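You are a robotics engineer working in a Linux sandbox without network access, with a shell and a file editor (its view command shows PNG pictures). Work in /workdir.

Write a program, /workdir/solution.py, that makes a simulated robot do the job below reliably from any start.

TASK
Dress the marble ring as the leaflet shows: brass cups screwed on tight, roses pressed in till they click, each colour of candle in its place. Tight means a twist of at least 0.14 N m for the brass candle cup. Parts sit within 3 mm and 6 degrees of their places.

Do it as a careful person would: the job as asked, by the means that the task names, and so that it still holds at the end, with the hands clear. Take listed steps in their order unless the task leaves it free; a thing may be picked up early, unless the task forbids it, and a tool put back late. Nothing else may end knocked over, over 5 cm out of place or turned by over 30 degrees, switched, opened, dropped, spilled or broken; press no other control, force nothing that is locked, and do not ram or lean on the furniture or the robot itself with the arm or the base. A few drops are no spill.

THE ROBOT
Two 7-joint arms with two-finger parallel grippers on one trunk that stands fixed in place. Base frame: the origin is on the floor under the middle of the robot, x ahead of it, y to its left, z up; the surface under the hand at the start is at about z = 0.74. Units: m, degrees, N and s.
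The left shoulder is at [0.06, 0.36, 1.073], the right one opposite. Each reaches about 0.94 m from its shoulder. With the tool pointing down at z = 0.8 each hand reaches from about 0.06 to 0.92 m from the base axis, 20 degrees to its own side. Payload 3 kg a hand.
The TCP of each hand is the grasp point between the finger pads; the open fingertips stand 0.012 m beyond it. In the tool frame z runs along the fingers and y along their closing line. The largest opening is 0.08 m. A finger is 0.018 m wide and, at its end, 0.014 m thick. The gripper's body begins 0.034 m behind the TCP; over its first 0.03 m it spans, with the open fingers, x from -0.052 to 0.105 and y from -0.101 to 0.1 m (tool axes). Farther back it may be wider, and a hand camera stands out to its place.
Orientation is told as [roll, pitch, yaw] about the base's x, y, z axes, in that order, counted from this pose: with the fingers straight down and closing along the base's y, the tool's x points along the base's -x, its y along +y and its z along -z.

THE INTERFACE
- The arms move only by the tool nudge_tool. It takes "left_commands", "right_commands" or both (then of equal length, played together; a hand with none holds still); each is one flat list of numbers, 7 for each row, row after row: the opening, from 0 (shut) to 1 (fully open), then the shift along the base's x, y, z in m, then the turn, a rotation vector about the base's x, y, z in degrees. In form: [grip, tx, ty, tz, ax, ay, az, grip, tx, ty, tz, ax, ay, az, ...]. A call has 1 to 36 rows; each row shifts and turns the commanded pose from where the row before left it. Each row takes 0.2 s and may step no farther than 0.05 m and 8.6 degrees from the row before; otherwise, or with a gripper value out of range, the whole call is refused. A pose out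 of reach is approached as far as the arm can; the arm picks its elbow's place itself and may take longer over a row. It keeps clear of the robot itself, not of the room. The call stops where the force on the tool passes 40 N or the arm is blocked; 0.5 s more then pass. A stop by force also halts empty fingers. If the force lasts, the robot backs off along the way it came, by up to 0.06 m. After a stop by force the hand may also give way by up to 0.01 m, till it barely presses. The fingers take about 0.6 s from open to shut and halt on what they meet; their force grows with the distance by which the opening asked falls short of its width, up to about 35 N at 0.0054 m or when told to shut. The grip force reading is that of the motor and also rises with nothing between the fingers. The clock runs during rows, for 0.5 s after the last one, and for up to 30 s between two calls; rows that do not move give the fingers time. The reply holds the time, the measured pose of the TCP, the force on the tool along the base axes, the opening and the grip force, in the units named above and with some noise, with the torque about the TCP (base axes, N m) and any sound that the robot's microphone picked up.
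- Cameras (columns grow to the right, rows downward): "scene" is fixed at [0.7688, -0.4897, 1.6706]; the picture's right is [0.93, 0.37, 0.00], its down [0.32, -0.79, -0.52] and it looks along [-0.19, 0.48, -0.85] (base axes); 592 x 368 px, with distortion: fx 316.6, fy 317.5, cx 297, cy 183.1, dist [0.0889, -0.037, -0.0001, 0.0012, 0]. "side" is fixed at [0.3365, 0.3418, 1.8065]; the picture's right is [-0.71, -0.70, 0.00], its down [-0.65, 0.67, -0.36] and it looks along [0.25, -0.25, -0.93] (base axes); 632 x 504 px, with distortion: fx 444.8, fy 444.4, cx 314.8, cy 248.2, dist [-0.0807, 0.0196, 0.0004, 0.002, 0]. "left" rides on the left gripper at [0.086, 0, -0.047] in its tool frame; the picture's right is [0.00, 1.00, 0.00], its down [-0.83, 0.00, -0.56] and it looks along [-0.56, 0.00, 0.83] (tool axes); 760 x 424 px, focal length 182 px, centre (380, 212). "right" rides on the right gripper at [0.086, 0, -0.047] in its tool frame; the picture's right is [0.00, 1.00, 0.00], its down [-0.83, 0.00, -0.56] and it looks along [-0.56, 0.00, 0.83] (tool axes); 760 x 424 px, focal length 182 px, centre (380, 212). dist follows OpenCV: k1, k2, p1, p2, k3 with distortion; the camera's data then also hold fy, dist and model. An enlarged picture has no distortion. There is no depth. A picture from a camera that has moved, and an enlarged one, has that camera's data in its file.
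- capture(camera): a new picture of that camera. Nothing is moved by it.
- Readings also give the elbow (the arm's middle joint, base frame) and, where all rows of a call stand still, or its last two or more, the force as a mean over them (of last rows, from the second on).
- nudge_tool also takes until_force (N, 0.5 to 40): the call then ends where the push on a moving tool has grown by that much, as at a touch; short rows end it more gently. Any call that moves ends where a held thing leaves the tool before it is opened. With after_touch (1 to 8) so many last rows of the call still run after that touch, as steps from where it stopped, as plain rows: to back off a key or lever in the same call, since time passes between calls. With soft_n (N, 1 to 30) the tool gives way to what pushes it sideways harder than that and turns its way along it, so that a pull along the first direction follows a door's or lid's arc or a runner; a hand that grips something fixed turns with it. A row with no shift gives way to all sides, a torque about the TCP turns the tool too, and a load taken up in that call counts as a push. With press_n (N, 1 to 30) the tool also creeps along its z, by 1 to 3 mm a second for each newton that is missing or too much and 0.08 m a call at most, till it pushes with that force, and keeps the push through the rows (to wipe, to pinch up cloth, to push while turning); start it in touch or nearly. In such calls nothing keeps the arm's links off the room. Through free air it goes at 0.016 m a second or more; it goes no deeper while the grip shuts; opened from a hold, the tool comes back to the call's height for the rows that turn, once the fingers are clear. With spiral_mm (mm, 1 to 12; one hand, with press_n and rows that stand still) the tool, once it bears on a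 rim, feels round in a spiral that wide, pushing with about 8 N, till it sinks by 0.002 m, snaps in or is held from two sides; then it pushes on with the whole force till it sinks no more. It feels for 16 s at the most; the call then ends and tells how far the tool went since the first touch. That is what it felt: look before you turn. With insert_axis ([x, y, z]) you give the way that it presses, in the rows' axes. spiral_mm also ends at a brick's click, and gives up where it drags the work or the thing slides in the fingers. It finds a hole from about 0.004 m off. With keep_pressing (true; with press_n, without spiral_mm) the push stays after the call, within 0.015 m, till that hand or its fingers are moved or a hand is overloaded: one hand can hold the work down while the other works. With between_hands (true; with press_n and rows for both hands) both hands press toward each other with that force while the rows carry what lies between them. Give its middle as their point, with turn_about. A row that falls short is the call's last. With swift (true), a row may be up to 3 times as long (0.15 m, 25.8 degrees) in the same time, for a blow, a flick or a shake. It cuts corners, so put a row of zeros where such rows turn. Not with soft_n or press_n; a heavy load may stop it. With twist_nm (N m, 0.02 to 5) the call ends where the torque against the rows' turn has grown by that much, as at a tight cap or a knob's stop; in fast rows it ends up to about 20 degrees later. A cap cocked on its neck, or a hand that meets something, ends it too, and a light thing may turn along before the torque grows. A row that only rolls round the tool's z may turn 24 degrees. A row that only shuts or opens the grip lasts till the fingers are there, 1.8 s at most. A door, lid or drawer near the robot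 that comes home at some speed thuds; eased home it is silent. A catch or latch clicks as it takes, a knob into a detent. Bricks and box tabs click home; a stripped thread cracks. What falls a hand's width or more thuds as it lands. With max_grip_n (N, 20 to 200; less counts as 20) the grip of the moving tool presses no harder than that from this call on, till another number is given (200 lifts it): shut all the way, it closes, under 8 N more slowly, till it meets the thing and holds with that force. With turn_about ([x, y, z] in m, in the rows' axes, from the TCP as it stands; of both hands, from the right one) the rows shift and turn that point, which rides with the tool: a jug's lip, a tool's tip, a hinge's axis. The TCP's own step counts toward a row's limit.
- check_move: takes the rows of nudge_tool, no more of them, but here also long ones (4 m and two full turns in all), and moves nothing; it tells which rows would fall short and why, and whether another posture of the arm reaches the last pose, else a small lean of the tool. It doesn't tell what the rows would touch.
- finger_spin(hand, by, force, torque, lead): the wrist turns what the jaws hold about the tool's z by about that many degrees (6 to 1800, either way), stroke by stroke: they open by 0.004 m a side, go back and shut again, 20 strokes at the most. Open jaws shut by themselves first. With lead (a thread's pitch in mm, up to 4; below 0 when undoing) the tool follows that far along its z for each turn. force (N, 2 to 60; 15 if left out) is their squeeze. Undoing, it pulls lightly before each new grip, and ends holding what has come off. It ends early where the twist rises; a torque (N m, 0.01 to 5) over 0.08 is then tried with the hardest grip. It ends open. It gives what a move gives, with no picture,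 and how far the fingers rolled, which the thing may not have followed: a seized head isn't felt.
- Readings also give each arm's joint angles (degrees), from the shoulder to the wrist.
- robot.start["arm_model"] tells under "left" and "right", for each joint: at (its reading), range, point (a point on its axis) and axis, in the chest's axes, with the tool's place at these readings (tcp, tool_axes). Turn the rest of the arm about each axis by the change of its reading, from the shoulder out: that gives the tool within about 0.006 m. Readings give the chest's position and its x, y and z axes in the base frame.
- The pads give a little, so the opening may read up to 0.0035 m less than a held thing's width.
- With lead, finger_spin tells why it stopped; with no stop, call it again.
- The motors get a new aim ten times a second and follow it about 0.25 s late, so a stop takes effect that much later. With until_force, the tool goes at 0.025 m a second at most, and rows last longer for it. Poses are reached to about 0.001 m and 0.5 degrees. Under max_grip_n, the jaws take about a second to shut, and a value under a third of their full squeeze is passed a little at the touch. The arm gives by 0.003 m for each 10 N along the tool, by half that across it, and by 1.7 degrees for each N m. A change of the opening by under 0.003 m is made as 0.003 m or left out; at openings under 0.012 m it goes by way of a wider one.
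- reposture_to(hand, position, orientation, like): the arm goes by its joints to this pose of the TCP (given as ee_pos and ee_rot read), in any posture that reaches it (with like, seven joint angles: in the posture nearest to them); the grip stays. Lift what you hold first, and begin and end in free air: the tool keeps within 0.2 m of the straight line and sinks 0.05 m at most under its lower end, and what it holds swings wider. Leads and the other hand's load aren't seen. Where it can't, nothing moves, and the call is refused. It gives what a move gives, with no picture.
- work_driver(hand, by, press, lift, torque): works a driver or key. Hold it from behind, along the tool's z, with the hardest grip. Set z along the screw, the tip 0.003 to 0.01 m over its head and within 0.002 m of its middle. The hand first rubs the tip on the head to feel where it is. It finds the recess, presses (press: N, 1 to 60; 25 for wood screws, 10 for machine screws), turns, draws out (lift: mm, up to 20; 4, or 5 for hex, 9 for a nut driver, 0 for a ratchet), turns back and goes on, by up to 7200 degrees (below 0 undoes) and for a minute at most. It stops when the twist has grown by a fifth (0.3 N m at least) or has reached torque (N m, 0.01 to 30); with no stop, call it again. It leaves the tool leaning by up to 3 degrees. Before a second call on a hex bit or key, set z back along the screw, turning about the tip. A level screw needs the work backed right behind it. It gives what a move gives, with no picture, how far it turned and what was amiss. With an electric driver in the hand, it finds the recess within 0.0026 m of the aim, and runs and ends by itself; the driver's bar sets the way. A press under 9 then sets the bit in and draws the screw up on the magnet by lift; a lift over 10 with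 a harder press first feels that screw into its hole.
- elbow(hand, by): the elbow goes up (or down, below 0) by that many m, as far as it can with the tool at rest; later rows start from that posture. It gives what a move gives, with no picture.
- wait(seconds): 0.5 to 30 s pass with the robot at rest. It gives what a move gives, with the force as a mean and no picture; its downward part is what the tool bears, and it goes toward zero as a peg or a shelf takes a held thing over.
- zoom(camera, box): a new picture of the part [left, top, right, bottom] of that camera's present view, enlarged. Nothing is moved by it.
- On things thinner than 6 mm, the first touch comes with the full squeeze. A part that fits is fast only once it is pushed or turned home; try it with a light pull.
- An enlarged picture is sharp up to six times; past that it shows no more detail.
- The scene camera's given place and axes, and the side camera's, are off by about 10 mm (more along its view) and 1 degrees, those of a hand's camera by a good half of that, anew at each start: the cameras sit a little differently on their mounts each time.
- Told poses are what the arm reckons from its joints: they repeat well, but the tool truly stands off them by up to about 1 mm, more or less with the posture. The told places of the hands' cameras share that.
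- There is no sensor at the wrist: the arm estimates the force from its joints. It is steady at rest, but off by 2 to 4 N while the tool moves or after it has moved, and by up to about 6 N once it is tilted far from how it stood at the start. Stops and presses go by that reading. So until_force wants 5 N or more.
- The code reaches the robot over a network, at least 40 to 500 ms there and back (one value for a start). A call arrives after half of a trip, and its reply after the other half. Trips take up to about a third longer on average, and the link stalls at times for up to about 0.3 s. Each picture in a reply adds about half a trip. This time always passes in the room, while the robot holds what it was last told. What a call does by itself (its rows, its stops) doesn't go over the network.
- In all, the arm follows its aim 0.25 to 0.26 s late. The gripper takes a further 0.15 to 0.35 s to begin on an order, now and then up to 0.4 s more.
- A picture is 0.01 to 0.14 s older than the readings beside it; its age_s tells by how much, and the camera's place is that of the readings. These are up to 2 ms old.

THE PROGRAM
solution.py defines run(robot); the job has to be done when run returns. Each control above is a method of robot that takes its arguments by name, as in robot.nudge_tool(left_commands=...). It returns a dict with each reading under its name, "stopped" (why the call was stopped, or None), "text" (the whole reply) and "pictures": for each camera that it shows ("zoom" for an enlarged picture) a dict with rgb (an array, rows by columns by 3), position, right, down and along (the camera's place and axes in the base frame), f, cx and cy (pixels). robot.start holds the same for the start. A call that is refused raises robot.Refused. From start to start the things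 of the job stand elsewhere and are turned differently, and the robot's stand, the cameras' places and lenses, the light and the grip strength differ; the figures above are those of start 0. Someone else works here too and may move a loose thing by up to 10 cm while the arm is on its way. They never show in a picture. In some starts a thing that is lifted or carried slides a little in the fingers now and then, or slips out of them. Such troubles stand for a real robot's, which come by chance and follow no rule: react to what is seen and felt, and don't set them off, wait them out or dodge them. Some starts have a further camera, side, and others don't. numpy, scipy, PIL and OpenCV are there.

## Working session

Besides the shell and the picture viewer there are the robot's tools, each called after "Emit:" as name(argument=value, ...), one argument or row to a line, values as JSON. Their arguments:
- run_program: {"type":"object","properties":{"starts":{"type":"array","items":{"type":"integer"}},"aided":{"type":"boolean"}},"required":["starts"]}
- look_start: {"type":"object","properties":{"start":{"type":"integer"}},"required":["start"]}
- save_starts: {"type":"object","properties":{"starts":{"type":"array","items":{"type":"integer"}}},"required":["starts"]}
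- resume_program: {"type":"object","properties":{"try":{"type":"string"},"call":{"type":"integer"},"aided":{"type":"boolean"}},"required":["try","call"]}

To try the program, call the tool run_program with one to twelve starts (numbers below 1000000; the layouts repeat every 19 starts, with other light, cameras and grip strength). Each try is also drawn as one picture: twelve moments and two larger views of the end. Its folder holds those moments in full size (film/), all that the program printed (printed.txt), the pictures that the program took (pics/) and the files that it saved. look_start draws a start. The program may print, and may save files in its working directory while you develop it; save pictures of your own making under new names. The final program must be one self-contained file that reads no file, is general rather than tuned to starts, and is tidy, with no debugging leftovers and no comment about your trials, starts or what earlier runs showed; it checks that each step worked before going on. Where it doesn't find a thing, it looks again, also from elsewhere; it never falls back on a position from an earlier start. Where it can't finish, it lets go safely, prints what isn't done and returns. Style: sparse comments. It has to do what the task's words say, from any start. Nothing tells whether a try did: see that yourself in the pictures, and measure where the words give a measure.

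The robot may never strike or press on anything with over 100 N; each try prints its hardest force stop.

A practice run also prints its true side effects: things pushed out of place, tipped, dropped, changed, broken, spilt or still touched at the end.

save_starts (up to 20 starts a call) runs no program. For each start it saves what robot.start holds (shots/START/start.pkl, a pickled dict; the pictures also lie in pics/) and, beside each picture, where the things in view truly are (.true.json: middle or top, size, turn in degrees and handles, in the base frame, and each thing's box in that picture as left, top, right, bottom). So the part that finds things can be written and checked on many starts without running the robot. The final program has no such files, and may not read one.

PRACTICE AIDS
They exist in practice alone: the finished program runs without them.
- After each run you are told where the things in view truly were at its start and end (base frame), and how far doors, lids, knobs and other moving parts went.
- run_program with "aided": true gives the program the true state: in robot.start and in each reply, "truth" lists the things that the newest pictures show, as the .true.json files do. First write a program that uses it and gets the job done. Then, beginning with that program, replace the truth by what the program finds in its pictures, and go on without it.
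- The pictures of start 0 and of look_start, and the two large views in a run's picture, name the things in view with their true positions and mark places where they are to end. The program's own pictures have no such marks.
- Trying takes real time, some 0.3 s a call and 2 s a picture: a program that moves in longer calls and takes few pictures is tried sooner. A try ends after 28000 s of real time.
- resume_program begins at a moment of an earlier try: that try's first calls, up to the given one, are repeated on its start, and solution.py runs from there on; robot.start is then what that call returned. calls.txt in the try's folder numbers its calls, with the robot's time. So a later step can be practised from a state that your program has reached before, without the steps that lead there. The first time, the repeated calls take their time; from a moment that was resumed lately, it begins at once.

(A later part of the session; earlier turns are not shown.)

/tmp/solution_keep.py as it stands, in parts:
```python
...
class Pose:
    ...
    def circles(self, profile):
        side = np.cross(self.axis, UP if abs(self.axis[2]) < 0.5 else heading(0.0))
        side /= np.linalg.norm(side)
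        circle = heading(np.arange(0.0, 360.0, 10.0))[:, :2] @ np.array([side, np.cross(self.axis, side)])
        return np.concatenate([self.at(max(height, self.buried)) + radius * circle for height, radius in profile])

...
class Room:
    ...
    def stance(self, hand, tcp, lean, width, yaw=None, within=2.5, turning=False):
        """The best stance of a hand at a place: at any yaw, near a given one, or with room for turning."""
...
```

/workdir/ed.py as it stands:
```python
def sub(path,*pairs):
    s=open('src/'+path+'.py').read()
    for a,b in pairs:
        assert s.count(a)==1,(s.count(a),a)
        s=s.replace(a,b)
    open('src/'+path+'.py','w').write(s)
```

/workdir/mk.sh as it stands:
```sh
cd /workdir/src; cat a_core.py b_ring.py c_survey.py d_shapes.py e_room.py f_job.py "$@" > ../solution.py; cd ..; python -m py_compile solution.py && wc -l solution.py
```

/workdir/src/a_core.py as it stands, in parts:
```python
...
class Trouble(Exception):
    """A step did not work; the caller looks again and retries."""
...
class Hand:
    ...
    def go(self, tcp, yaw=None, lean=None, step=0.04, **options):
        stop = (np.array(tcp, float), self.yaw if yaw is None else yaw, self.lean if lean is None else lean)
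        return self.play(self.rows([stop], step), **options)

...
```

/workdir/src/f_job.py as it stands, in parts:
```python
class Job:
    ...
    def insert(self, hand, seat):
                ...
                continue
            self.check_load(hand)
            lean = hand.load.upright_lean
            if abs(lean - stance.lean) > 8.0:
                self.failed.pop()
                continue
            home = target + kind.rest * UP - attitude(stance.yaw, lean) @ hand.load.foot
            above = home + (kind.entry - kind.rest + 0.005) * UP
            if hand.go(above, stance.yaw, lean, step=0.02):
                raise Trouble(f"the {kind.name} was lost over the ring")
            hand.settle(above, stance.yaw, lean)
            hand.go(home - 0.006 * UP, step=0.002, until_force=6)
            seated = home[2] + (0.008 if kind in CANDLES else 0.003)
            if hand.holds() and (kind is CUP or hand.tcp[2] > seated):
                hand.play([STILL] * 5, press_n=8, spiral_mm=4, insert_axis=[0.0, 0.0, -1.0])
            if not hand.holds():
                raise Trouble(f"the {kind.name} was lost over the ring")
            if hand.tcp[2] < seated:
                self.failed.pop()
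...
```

```bash
cd /workdir && cat src/d_shapes.py src/c_survey.py
```

```text
class Pose:
    """A part's foot and axis. The lowest buried metres of it are out of sight."""

    def __init__(self, kind, foot, axis=UP, buried=0.0):
        self.kind, self.foot, self.axis, self.buried = kind, np.array(foot, float), np.array(axis, float), buried

    @classmethod
    def around(cls, kind, middle, axis):
        return cls(kind, middle - kind.middle * axis, axis)

    def at(self, height):
        return self.foot + height * self.axis

    @property
    def middle(self):
        return self.at(self.kind.middle)

    @property
    def tilt(self):
        return float(np.degrees(np.arccos(np.clip(self.axis[2], -1.0, 1.0))))

    @property
    def upright_lean(self):
        """For a pose in the tool frame: the tool's lean at which the part stands upright."""
        return float(np.degrees(np.arctan2(self.axis[0], -self.axis[2])))

    def moved(self, shift, turn=(0.0, 0.0, 0.0)):
        """Shifted, and turned about the place where it is gripped."""
        axis = Rotation.from_rotvec(turn).apply(self.axis)
        return Pose(self.kind, self.at(self.kind.grip) + shift - self.kind.grip * axis, axis, self.buried)

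    def into_frame(self, origin, axes):
        return Pose(self.kind, (self.foot - origin) @ axes, self.axis @ axes)

    def out_of_frame(self, origin, axes):
        return Pose(self.kind, origin + axes @ self.foot, axes @ self.axis)

    def circles(self, profile):
        side = np.cross(self.axis, UP if abs(self.axis[2]) < 0.5 else heading(0.0))
        side /= np.linalg.norm(side)
        circle = heading(np.arange(0.0, 360.0, 10.0))[:, :2] @ np.array([side, np.cross(self.axis, side)])
        return np.concatenate([self.at(max(height, self.buried)) + radius * circle for height, radius in profile])

    def surface(self):
        """Points all over the part, with its stem or wick."""
        heights, radii = np.array(self.kind.profile).T
        steps = np.linspace(0.0, self.kind.height, int(self.kind.height / 0.004))
        return self.circles(zip(steps, np.interp(steps + 0.001, heights, radii, left=0.003)))

    def outline(self, view, count=90):
        """Points of the part that lie on its outline in a view, and the outline's normals in the picture."""
        points = self.circles(self.kind.profile)
        uv = view.project(points)
        corners = cv2.convexHull(uv.astype(np.float32), returnPoints=False)[:, 0]
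        loop = np.append(corners, corners[0])
        edges = np.diff(uv[loop], axis=0)
        lengths = np.hypot(*edges.T)
        reached = np.append(0.0, np.cumsum(lengths))
        stations = np.linspace(0.0, reached[-1], count, endpoint=False)
        rim = np.stack([np.interp(stations, reached, coordinate) for coordinate in points[loop].T], -1)
        edge = np.searchsorted(reached, stations, "right") - 1
        normals = edges[edge, ::-1] * [1.0, -1.0] / lengths[edge, None]
        return rim, normals * np.sign(np.sum(normals * (view.project(rim) - uv.mean(0))))


# A freedom is a likely shift and turn of a part, in six numbers.
ON_THE_LEVEL = 0.005 * np.eye(6)[:2]
ANY_WAY = np.diag([0.005, 0.005, 0.005, 0.2, 0.2, 0.2])


def in_the_grip(pose, closing):
    """The ways that a part can slide and swivel between the pads. A rose's round outline shows no swivel."""
    across, none = np.cross(closing, pose.axis), np.zeros(3)
    slides = [[*0.001 * across, *none], [*0.004 * pose.axis, *none], [*0.0003 * closing, *none]]
    return np.array(slides if pose.kind is ROSE else slides + [[*none, *0.03 * closing]])


def slide_outline(views, pose, freedoms, search, step):
    """The shift of a part that best lays its outline round its colour, and the contrast across the outline there."""
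    sizes = np.linalg.norm(freedoms[:, :3], axis=1)
    steps = np.arange(-search, search + 1e-6, step)
    grid = np.stack(np.meshgrid(*[steps] * len(freedoms)), -1).reshape(-1, len(freedoms)) / sizes
    shifts = grid @ freedoms[:, :3]
    contrast = 0.0
    for view in views:
        rim, normals = pose.outline(view, 48)
        scale = view.scale(pose.middle)
        mask = view.mask(pose.kind.tint, 0.7 * step * scale)
        uv = view.project(rim + shifts[:, None])
        band = 1.2 * step * scale * normals
        contrast += (sample(mask, uv - band, 0.0) - sample(mask, uv + band, 0.0)).mean(1) / len(views)
    best = (contrast - 0.003 * np.sum(grid ** 2, 1)).argmax()
    return pose.moved(shifts[best]), contrast[best]


def find_edges(view, pose, reach):
    """Outline points near a clear edge of the part's colour, their normals, and that edge's pixels."""
    rim, normals = pose.outline(view)
    uv, scale = view.project(rim), view.scale(pose.middle)
    inside = uv - 0.002 * scale * normals
    tinted = sample(view.mask(pose.kind.tint, 1), inside, 0.0) > 0.5
    if not tinted.any():
        return rim[:0], normals[:0], uv[:0]
    colour = np.median(sample(view.chroma, inside, 0.0)[tinted, :2], axis=0)
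    offsets = np.linspace(-reach, reach, 41) * scale
    profile = sample(view.linear, uv[:, None] + offsets[:, None] * normals[:, None], 0.0)
    inner, outer = profile[:, :10].mean(1), profile[:, -10:].mean(1)
    step = (inner - outer)[:, None]
    share = np.sum((profile - outer[:, None]) * step, -1) / (np.sum(step ** 2, -1) + 1.0)
    edge = offsets[np.cumsum(share - 0.5, axis=1).argmax(1)] + reach * scale / 40
    towards = colour - chroma_of(outer)
    clear = np.sum((chroma_of(inner) - chroma_of(outer)) * towards, -1) > 0.2 * (np.sum(towards ** 2, -1) + 0.03)
    return rim[clear], normals[clear], (uv + edge[:, None] * normals)[clear]


def refine_outline(views, pose, freedoms, reaches=(0.003, 0.002, 0.0012, 0.001)):
    """The pose that puts a part's outline on its colour's edges, and the share of the outline that fits."""
    state = np.zeros(len(freedoms))
    for reach in reaches:
        now = pose.moved(*np.split(state @ freedoms, 2))
        edges = [(view, *find_edges(view, now, reach)) for view in views]
        pivot = now.at(pose.kind.grip)

        def residuals(x):
            shift, turn = np.split(x @ freedoms, 2)
            misses = [np.sum((view.project(rim + shift + np.cross(turn, rim - pivot)) - pixels) * normals, axis=1)
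                      / (0.0004 * view.scale(pivot)) for view, rim, normals, pixels in edges]
            return np.concatenate([state + x, *misses])

        fit = least_squares(residuals, np.zeros_like(state), loss="soft_l1", max_nfev=20)
        state = state + fit.x
    fitting = np.sum(np.abs(fit.fun[len(state):]) < 1.5)
    return pose.moved(*np.split(state @ freedoms, 2)), fitting / (90 * len(views))


def fit_outline(view, pose, freedoms, search):
    """A part near a pose, searched for along the first two freedoms, and the share of its outline that fits."""
    pose, contrast = slide_outline([view], pose, freedoms[:2], search, 0.001)
    return refine_outline([view], pose, freedoms) if contrast > 0.15 else (pose, 0.0)


def right_way_up(views, pose):
    """From -1 to 1: how well the pictures bear out that a part's top is patterned and its foot is plain."""
    ends = [height for height, radius in pose.kind.profile if radius > 0.45 * pose.kind.width]
    votes, weights = [], []
    for view, (height, sign) in itertools.product(views, ((ends[0], -1.0), (ends[-1], 1.0))):
        sight = view.eye - pose.middle
        face = pose.circles([(height, radius) for radius in np.arange(0.007, 0.0131, 0.0005)])
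        shade = np.log(sample(view.chroma, view.project(face), 0.0)[:, 2] + 6.0).reshape(-1, 36)
        votes.append(sign * (2.0 * ramp(np.median(shade.std(0)), 0.03, 0.09) - 1.0))
        weights.append(ramp(sign * pose.axis @ sight / np.linalg.norm(sight), 0.2, 0.7))
    return np.dot(votes, weights) / (sum(weights) + 0.2)


def fit_any_way(views, guess, search):
    """The pose of a part that may stand, lie or lean, and the share of its outline that fits."""
    kind = guess.kind
    guess, _ = slide_outline(views, guess, ANY_WAY[:3], search, 0.005)
    count = int(100 * (kind.height / 0.03) ** 2)
    rise = np.linspace(-1.0, 1.0, count)[:, None]
    axes = rise * UP + np.sqrt(1.0 - rise ** 2) * heading(137.508 * np.arange(count))
    poses = [Pose.around(kind, guess.middle, axis) for axis in axes
             if kind not in CANDLES or abs(axis @ guess.axis) > 0.96]

    def merit(fit):
        return fit[1] + (0.0 if kind in CANDLES else 0.15 * right_way_up(views, fit[0]))

    tries = sorted((slide_outline(views, pose, ANY_WAY[:3], 0.015, 0.003) for pose in [guess] + poses), key=merit)
    pose, share = max((refine_outline(views, pose, ANY_WAY, (0.005, 0.003, 0.002, 0.0012, 0.001))
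                       for pose, _ in tries[-12:]), key=merit)
    if abs(pose.axis[2]) > 0.987:
        axis = np.sign(pose.axis[2]) * UP
        pose = Pose(kind, pose.at(kind.grip) - kind.grip * axis, axis, pose.buried)
    return pose, share


def read_leaflet(view, foot):
    """Each candle colour's seat, from the leaflet's plan: four dots in a square, and the bow beside them."""
    cell = 0.0006
    across, up = np.meshgrid(np.arange(-0.4, 0.3, cell), np.arange(-0.08, 0.28, cell))
    slope = np.cos(LEAFLET_LEAN) * UP + np.sin(LEAFLET_LEAN) * heading(0.0)
    sheet = sample(view.chroma, view.project(foot + across[..., None] * heading(-90.0) + up[..., None] * slope), 0.0)

    def spots(name):
        contours, _ = cv2.findContours(np.uint8(tint(sheet, name) > 0.5), cv2.RETR_EXTERNAL, cv2.CHAIN_APPROX_NONE)
        boxes = [cv2.minAreaRect(contour) for contour in contours if 40 < cv2.contourArea(contour) < 900]
        return [(complex(*middle), max(size) / min(size)) for middle, size, _ in boxes]

    dots = [[at for at, aspect in spots(candle.tint) if aspect < 1.7] for candle in CANDLES]
    bows = [at for at, aspect in spots("red") if aspect > 2.0]
    for *square, bow in itertools.product(*dots, bows):
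        middle = sum(square) / 4
        if abs(bow - middle) * cell < 0.02:
            continue
        spokes = (np.array(square) - middle) / (bow - middle)
        seats = np.round(np.angle(spokes) / (np.pi / 4)).astype(int) % 8
        drawn = SEAT_RADIUS / (RING_OUTER + 0.007) * np.exp(1j * np.pi / 4 * seats)
        if sorted(seats) == list(STUDS) and np.abs(spokes - drawn).max() < 0.14:
            return dict(zip(CANDLES, seats.tolist()))
    return None


def bare_table(view):
    """The pixels that show nothing but the table's wood."""
    red, blue, bright = np.moveaxis(view.chroma, -1, 0)
    hue = cv2.GaussianBlur(red + 0.33 * blue, (0, 0), 1.0)
    likely = (np.abs(blue + 0.27) < 0.12) & (np.abs(hue - 0.025) < 0.06)
    if likely.mean() < 0.02:
        return np.zeros_like(red)
    wood = ((np.abs(hue - np.median(hue[likely])) < 0.04) & (np.abs(blue - np.median(blue[likely]) + 0.04) < 0.12)
            & (bright > 0.3 * np.median(bright[likely])))
    return cv2.erode(wood.astype(np.float32), np.ones((3, 3)))


class Survey:
    """What stands on the table: the space that no picture shows to be empty, and its colours."""
    CELL = 0.004
    LEVELS = np.array([0.008, 0.015, 0.022, 0.03, 0.04, 0.05, 0.062, 0.075, 0.09, 0.105, 0.12, 0.14, 0.17, 0.2, 0.24])

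    def __init__(self, views, ring, placed):
        x, y = np.meshgrid(np.arange(0.16, 1.04, self.CELL), np.arange(-0.8, 0.8, self.CELL), indexing="ij")
        self.cells = np.stack([x, y, np.full_like(x, ring.table)], -1).astype(np.float32)
        votes = np.zeros((len(self.LEVELS), *x.shape, 2 + len(TINTS)), np.float32)
        for view in views:
            wood = bare_table(view)
            layers = np.dstack([wood, np.ones_like(wood)] + [tint(view.chroma, name) for name in TINTS])
            halves = [np.ascontiguousarray(half, np.float32) for half in (layers[..., :4], layers[..., 4:])]
            weight = ramp(np.linalg.norm(self.cells - view.eye, axis=-1), 0.8, 0.55)
            for k, height in enumerate(self.LEVELS):
                uv = view.project(self.cells + height * UP)
                votes[k] += weight[..., None] * np.dstack([sample(half, uv, 0.0) for half in halves])
        empty, looks, *colours = np.moveaxis(votes, -1, 0)
        self.height, wide = self.heights((empty < 1.2) & ~self.near(ring.centre, RING_OUTER + 0.016))
        known = wide | self.near(ring.centre + RING_OUTER * heading(ring.bow), 0.022) | ~self.near(ring.centre, 0.66)
        for part in placed:
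            known |= self.near(part.foot, part.kind.width / 2 + 0.005)
        self.cups_left = sum(part.kind is CUP for part in placed) < len(STUDS)
        self.parts = [part for name, count in zip(TINTS, colours)
                      for part in self.find_parts(name, (count > np.maximum(looks / 2, 2.0)) & (empty < 2.3) & ~known)]
        self.height[np.logical_and.accumulate(wide) & (x < ring.centre[0] - 0.1)] = 0.002       # off the near edge
        for part in self.parts:
            if part.buried:
                close = self.near(part.foot, 0.075) & ~wide
                self.height[close] = np.minimum(self.height[close], BLOCK_HEIGHT + 0.004)
                continue
            for height in np.linspace(0.0, part.kind.height, 6):
                self.height[self.near(part.at(height), part.kind.width / 2 + 0.012) & ~wide] = 0.0

    def near(self, point, radius):
        return np.hypot(self.cells[..., 0] - point[0], self.cells[..., 1] - point[1]) < radius

    def heights(self, solid):
        """Heights of what rests on the table, less the peaks that no view cuts off. A leaflet leans back."""
        wide = ndimage.binary_dilation(ndimage.binary_opening(solid[0], np.ones((20, 20))), iterations=2) & solid[0]
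        height = np.zeros(solid.shape[1:])
        resting = solid[0] & ~wide
        for top, layer in zip(self.LEVELS, solid):
            resting = layer & (ndimage.binary_dilation(resting, iterations=2) if top < 0.1 else resting)
            height[resting] = top + 0.005
        height = np.maximum(ndimage.grey_opening(height, 5), height - 0.02 * ramp(height, 0.02, 0.07))
        rows = np.arange(len(wide))[:, None]
        depth = self.CELL * (rows - np.maximum.accumulate(np.where(wide, 0, rows)))
        return np.where(wide, np.minimum(depth / np.tan(0.85 * LEAFLET_LEAN), 0.27), height), wide

    def find_parts(self, name, coloured):
        labels, _ = ndimage.label(coloured)
        for label, box in enumerate(ndimage.find_objects(labels), 1):
            k, i, j = np.nonzero(labels[box] == label)
            if len(k) < 40:
                continue
            heights = self.LEVELS[k + box[0].start]
            points = self.cells[i + box[1].start, j + box[2].start] + heights[:, None] * UP
            middle, floor = points.mean(0), level(points.mean(0), self.cells[0, 0, 2])
            spreads, axes = np.linalg.eigh(np.cov(points.T))
            thickness, width, length = np.sqrt(12 * np.abs(spreads))
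            lying, long = abs(axes[2, 2]) < 0.9, length > 0.05
            kind = next(kind for kind in (ROSE, *CANDLES) if kind.tint == name)
            if name == CUP.tint and (not long or (lying and self.cups_left)):
                kind = CUP
            widest = 0.055 if kind in CANDLES and thickness < 0.023 else kind.width + 0.012
            if width > widest or length > kind.height + 0.04:
                continue
            if kind not in CANDLES and long:        # two that touch
                yield from (Pose.around(kind, middle + shift * axes[:, 2], UP) for shift in (-0.015, 0.015))
            elif kind not in CANDLES:
                yield Pose(kind, floor) if heights.min() < 0.018 else Pose.around(kind, middle, UP)
            elif lying:
                yield Pose.around(kind, middle, axes[:, 2])
            elif heights.min() > 0.018:
                yield Pose(kind, floor + BLOCK_FLOOR * UP, UP, BLOCK_HEIGHT - BLOCK_FLOOR - 0.002)
            else:
                yield Pose(kind, floor)
```

```bash
cd /workdir && cat src/b_ring.py
```

```text
class Ring:
    """The ring's pose: the middle of its top and the bearing of its bow. Seats count anticlockwise from the bow."""

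    def __init__(self, centre, bow):
        self.centre, self.bow = np.array(centre, float), bow

    def seat(self, index):
        """Even seats are holes, odd seats are studs."""
        return self.centre + SEAT_RADIUS * heading(self.bow + 45.0 * np.asarray(index))

    def part(self, kind, seat):
        """A part as it sits in its seat."""
        foot = self.seat(seat) + {CUP: 0.0, ROSE: -0.012}.get(kind, kind.rest) * UP
        return Pose(kind, foot, UP, kind.entry - kind.rest if kind in CANDLES else 0.0)

    @property
    def table(self):
        return self.centre[2] - RING_HEIGHT

    @property
    def rim(self):
        return self.centre + RING_OUTER * heading(np.arange(0.0, 360.0, 30.0))


def annulus(cell, inner, outer, half):
    steps = np.arange(-round(half / cell), round(half / cell) + 1) * cell
    radius = np.hypot(*np.meshgrid(steps, steps))
    mask = ((radius >= inner) & (radius <= outer)).astype(np.float32)
    return mask / mask.sum()


def find_ring(view, near, search):
    """The ring within search of near: grey all round, with wood inside and outside, and a red bow."""
    cell = 0.002 if search < 0.05 else 0.004
    plan, points = view.plan(view.chroma, near, search + 0.14, cell)
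    seen = np.isfinite(plan[..., 0])
    red, blue = np.nan_to_num(plan[..., 0]), np.nan_to_num(plan[..., 1])
    warmth = red - blue
    wood = np.median(warmth[seen & (warmth > 0.3)]) if (seen & (warmth > 0.3)).any() else 0.6
    grey = (seen * ramp(warmth, wood - 0.2, wood - 0.35) * ramp(np.abs(red), 0.25, 0.15)).astype(np.float32)
    warm = (seen * ramp(warmth, wood - 0.35, wood - 0.2)).astype(np.float32)

    def share(image, inner, outer):
        return cv2.filter2D(image, -1, annulus(cell, inner, outer, 0.125), borderType=cv2.BORDER_CONSTANT)

    score = (share(grey, RING_INNER, RING_OUTER) * share(warm, 0.0, RING_INNER - 0.012)
             * (1.0 + share(grey, RING_OUTER - 0.008, RING_OUTER) - share(grey, RING_OUTER, RING_OUTER + 0.012)) / 2)
    score[np.abs(points - near).max(-1) > search] = 0.0
    best = np.unravel_index(score.argmax(), score.shape)
    if score[best] < 0.25:
        return None
    centre = points[best]
    angles = np.arange(0.0, 360.0, 1.0)
    band = centre - 0.01 * UP + np.arange(0.098, 0.128, 0.002)[:, None, None] * heading(angles)
    colours = np.nan_to_num(sample(view.chroma, view.project(band)))
    redness = ramp(colours[..., 0], 0.5, 0.8) * (colours[..., 1] > -0.3)
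    redness = ndimage.uniform_filter1d(redness, 3, axis=0).max(0)
    spread = ndimage.uniform_filter1d(redness, 35, mode="wrap")
    if spread.max() < 0.45:
        return None
    close = np.abs(wrap(angles - angles[spread.argmax()])) < 28
    return Ring(centre, bearing((redness * close) @ heading(angles)))


def find_hole(view, near, search):
    """The middle of a hole within search of near, or None."""
    cell = 0.0002
    plan, points = view.plan(view.linear, near - HOLE_CHAMFER * UP, search + 0.006, cell)
    seen = np.isfinite(plan[..., 0])
    if seen.mean() < 0.3:
        return None
    plan = np.where(seen[..., None], plan, np.median(plan[seen], axis=0))
    shade = cv2.GaussianBlur(plan[..., 2], (0, 0), 1.5)
    shade /= np.median(shade) + 1.0
    slopes = np.array(np.gradient(shade))
    slopes /= np.hypot(*slopes) + 0.02
    offsets = np.array(np.meshgrid(np.arange(-24, 25), np.arange(-24, 25), indexing="ij")) * cell
    radius = np.hypot(*offsets) + 1e-9
    rim = np.exp(-((radius - HOLE_RADIUS) / 0.0003) ** 2)
    score = sum(cv2.filter2D(s, -1, rim / rim.sum() * o / radius) for s, o in zip(slopes, offsets))
    brass = cv2.GaussianBlur((plan[..., 0] - plan[..., 2]) / (plan.sum(-1) + 1.0), (0, 0), 8) > 0.2
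    score[brass | ~ndimage.binary_erosion(seen, iterations=26)] = 0.0
    if score.max() < 0.3:
        return None
    middle = np.array(np.unravel_index(score.argmax(), score.shape), float)
    spokes = heading(np.arange(0.0, 360.0, 10.0))[:, :2]
    radii = np.arange(11.0, 22.0, 0.25)
    for _ in range(2):
        profile = ndimage.map_coordinates(shade, np.moveaxis(middle + spokes[:, None] * radii[:, None], -1, 0))
        edge = radii[np.gradient(profile, axis=1).argmax(1)]
        fit = least_squares(lambda x: spokes @ x[:2] + x[2] - edge, [0.0, 0.0, HOLE_RADIUS / cell],
                            loss="cauchy", f_scale=0.5)
        middle += fit.x[:2]
    shadow_shift = 0.0005 * heading(bearing(near - view.eye))
    return level(points[0, 0, :2] + cell * middle, near[2]) + shadow_shift


def hole_sightings(views, ring, search):
    for (k, view), seat in itertools.product(enumerate(views), HOLES):
        hole = find_hole(view, ring.seat(seat), search)
        if hole is not None:
            yield k, seat, view.project(hole - HOLE_CHAMFER * UP)


def fit_mount(pictures, white, ring):
    """The camera's true place on the hand, and the ring, from the holes as seen from several sides."""
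    state = np.array([0, 0, 0, 0, 0, 0, *ring.centre, np.radians(ring.bow)])
    spread = np.array([0.005, 0.005, 0.012, 0.02, 0.02, 0.02])

    def unpack(x):
        return [View(picture, x[:6], white) for picture in pictures], Ring(x[6:9], np.degrees(x[9]))

    def residuals(x):
        views, ring = unpack(x)
        errors = [(views[k].project(ring.seat(seat) - HOLE_CHAMFER * UP) - pixel) / views[k].scale(ring.centre) / 0.0003
                  for k, seat, pixel in sightings]
        return np.concatenate([*errors, x[:6] / spread])

    for search in (0.022, 0.005):
        sightings = list(hole_sightings(*unpack(state), search))
        if len(sightings) < 3 * len(pictures):
            raise Trouble("the ring's holes are not seen")
        fit = least_squares(residuals, state, loss="soft_l1", x_scale=0.001)
        state = fit.x
    if np.percentile(np.abs(fit.fun), 85) > 2.5:
        raise Trouble("the views of the ring disagree")
    return state[:6], unpack(state)[1]


def marble_white(view, ring):
    points = ring.centre + np.linspace(0.06, 0.095, 8)[:, None, None] * heading(np.arange(0.0, 360.0, 5.0))
    white = np.nanmedian(sample(view.rgb.astype(np.float32), view.project(points)).reshape(-1, 3), axis=0)
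    return white / white[1]


def fit_ring(view, ring, placed):
    """The ring's pose from its open holes and its cups; the rough pose where too few of them show."""
    seen = {}
    for seat in range(8):
        if (CUP, seat) in placed:
            pose, share = fit_outline(view, Pose(CUP, ring.seat(seat)), ON_THE_LEVEL, 0.015)
            if share > 0.4:
                seen[seat] = pose.foot
        elif seat in HOLES and (ROSE, seat) not in placed:
            hole = find_hole(view, ring.seat(seat), 0.015)
            if hole is not None:
                seen[seat] = hole
    if len(seen) < 2:
        return ring

    def unpack(x):
        return Ring(ring.centre + [x[0], x[1], 0.0], ring.bow + np.degrees(x[2]))

    return unpack(least_squares(lambda x: (unpack(x).seat(list(seen)) - list(seen.values())).ravel(), np.zeros(3),
                                loss="cauchy", f_scale=0.001).x)
```

```bash
cd /workdir && cp -r src src_v4 && cat > /tmp/e.py <<'EOF'
exec(open('ed.py').read())
sub('d_shapes',('''        return self.circles(zip(steps, np.interp(steps + 0.001, heights, radii, left=0.003)))
''','''        wall = list(zip(steps, np.interp(steps + 0.001, heights, radii, left=0.003)))
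        ends = [(height, share * radius) for height, radius in (wall[0], wall[-1]) for share in (0.0, 0.25, 0.5, 0.75)]
        return self.circles(wall + ends)
'''))
sub('f_job',('''            if hand.go(above, stance.yaw, lean, step=0.02):
                raise Trouble(f"the {kind.name} was lost over the ring")
''','''            if hand.go(above, stance.yaw, lean, step=0.005, until_force=12):
                raise Trouble(f"the {kind.name} does not get down to its seat")
'''))
EOF
python /tmp/e.py && sh mk.sh z_debug.py
```

```text
1592 solution.py
```

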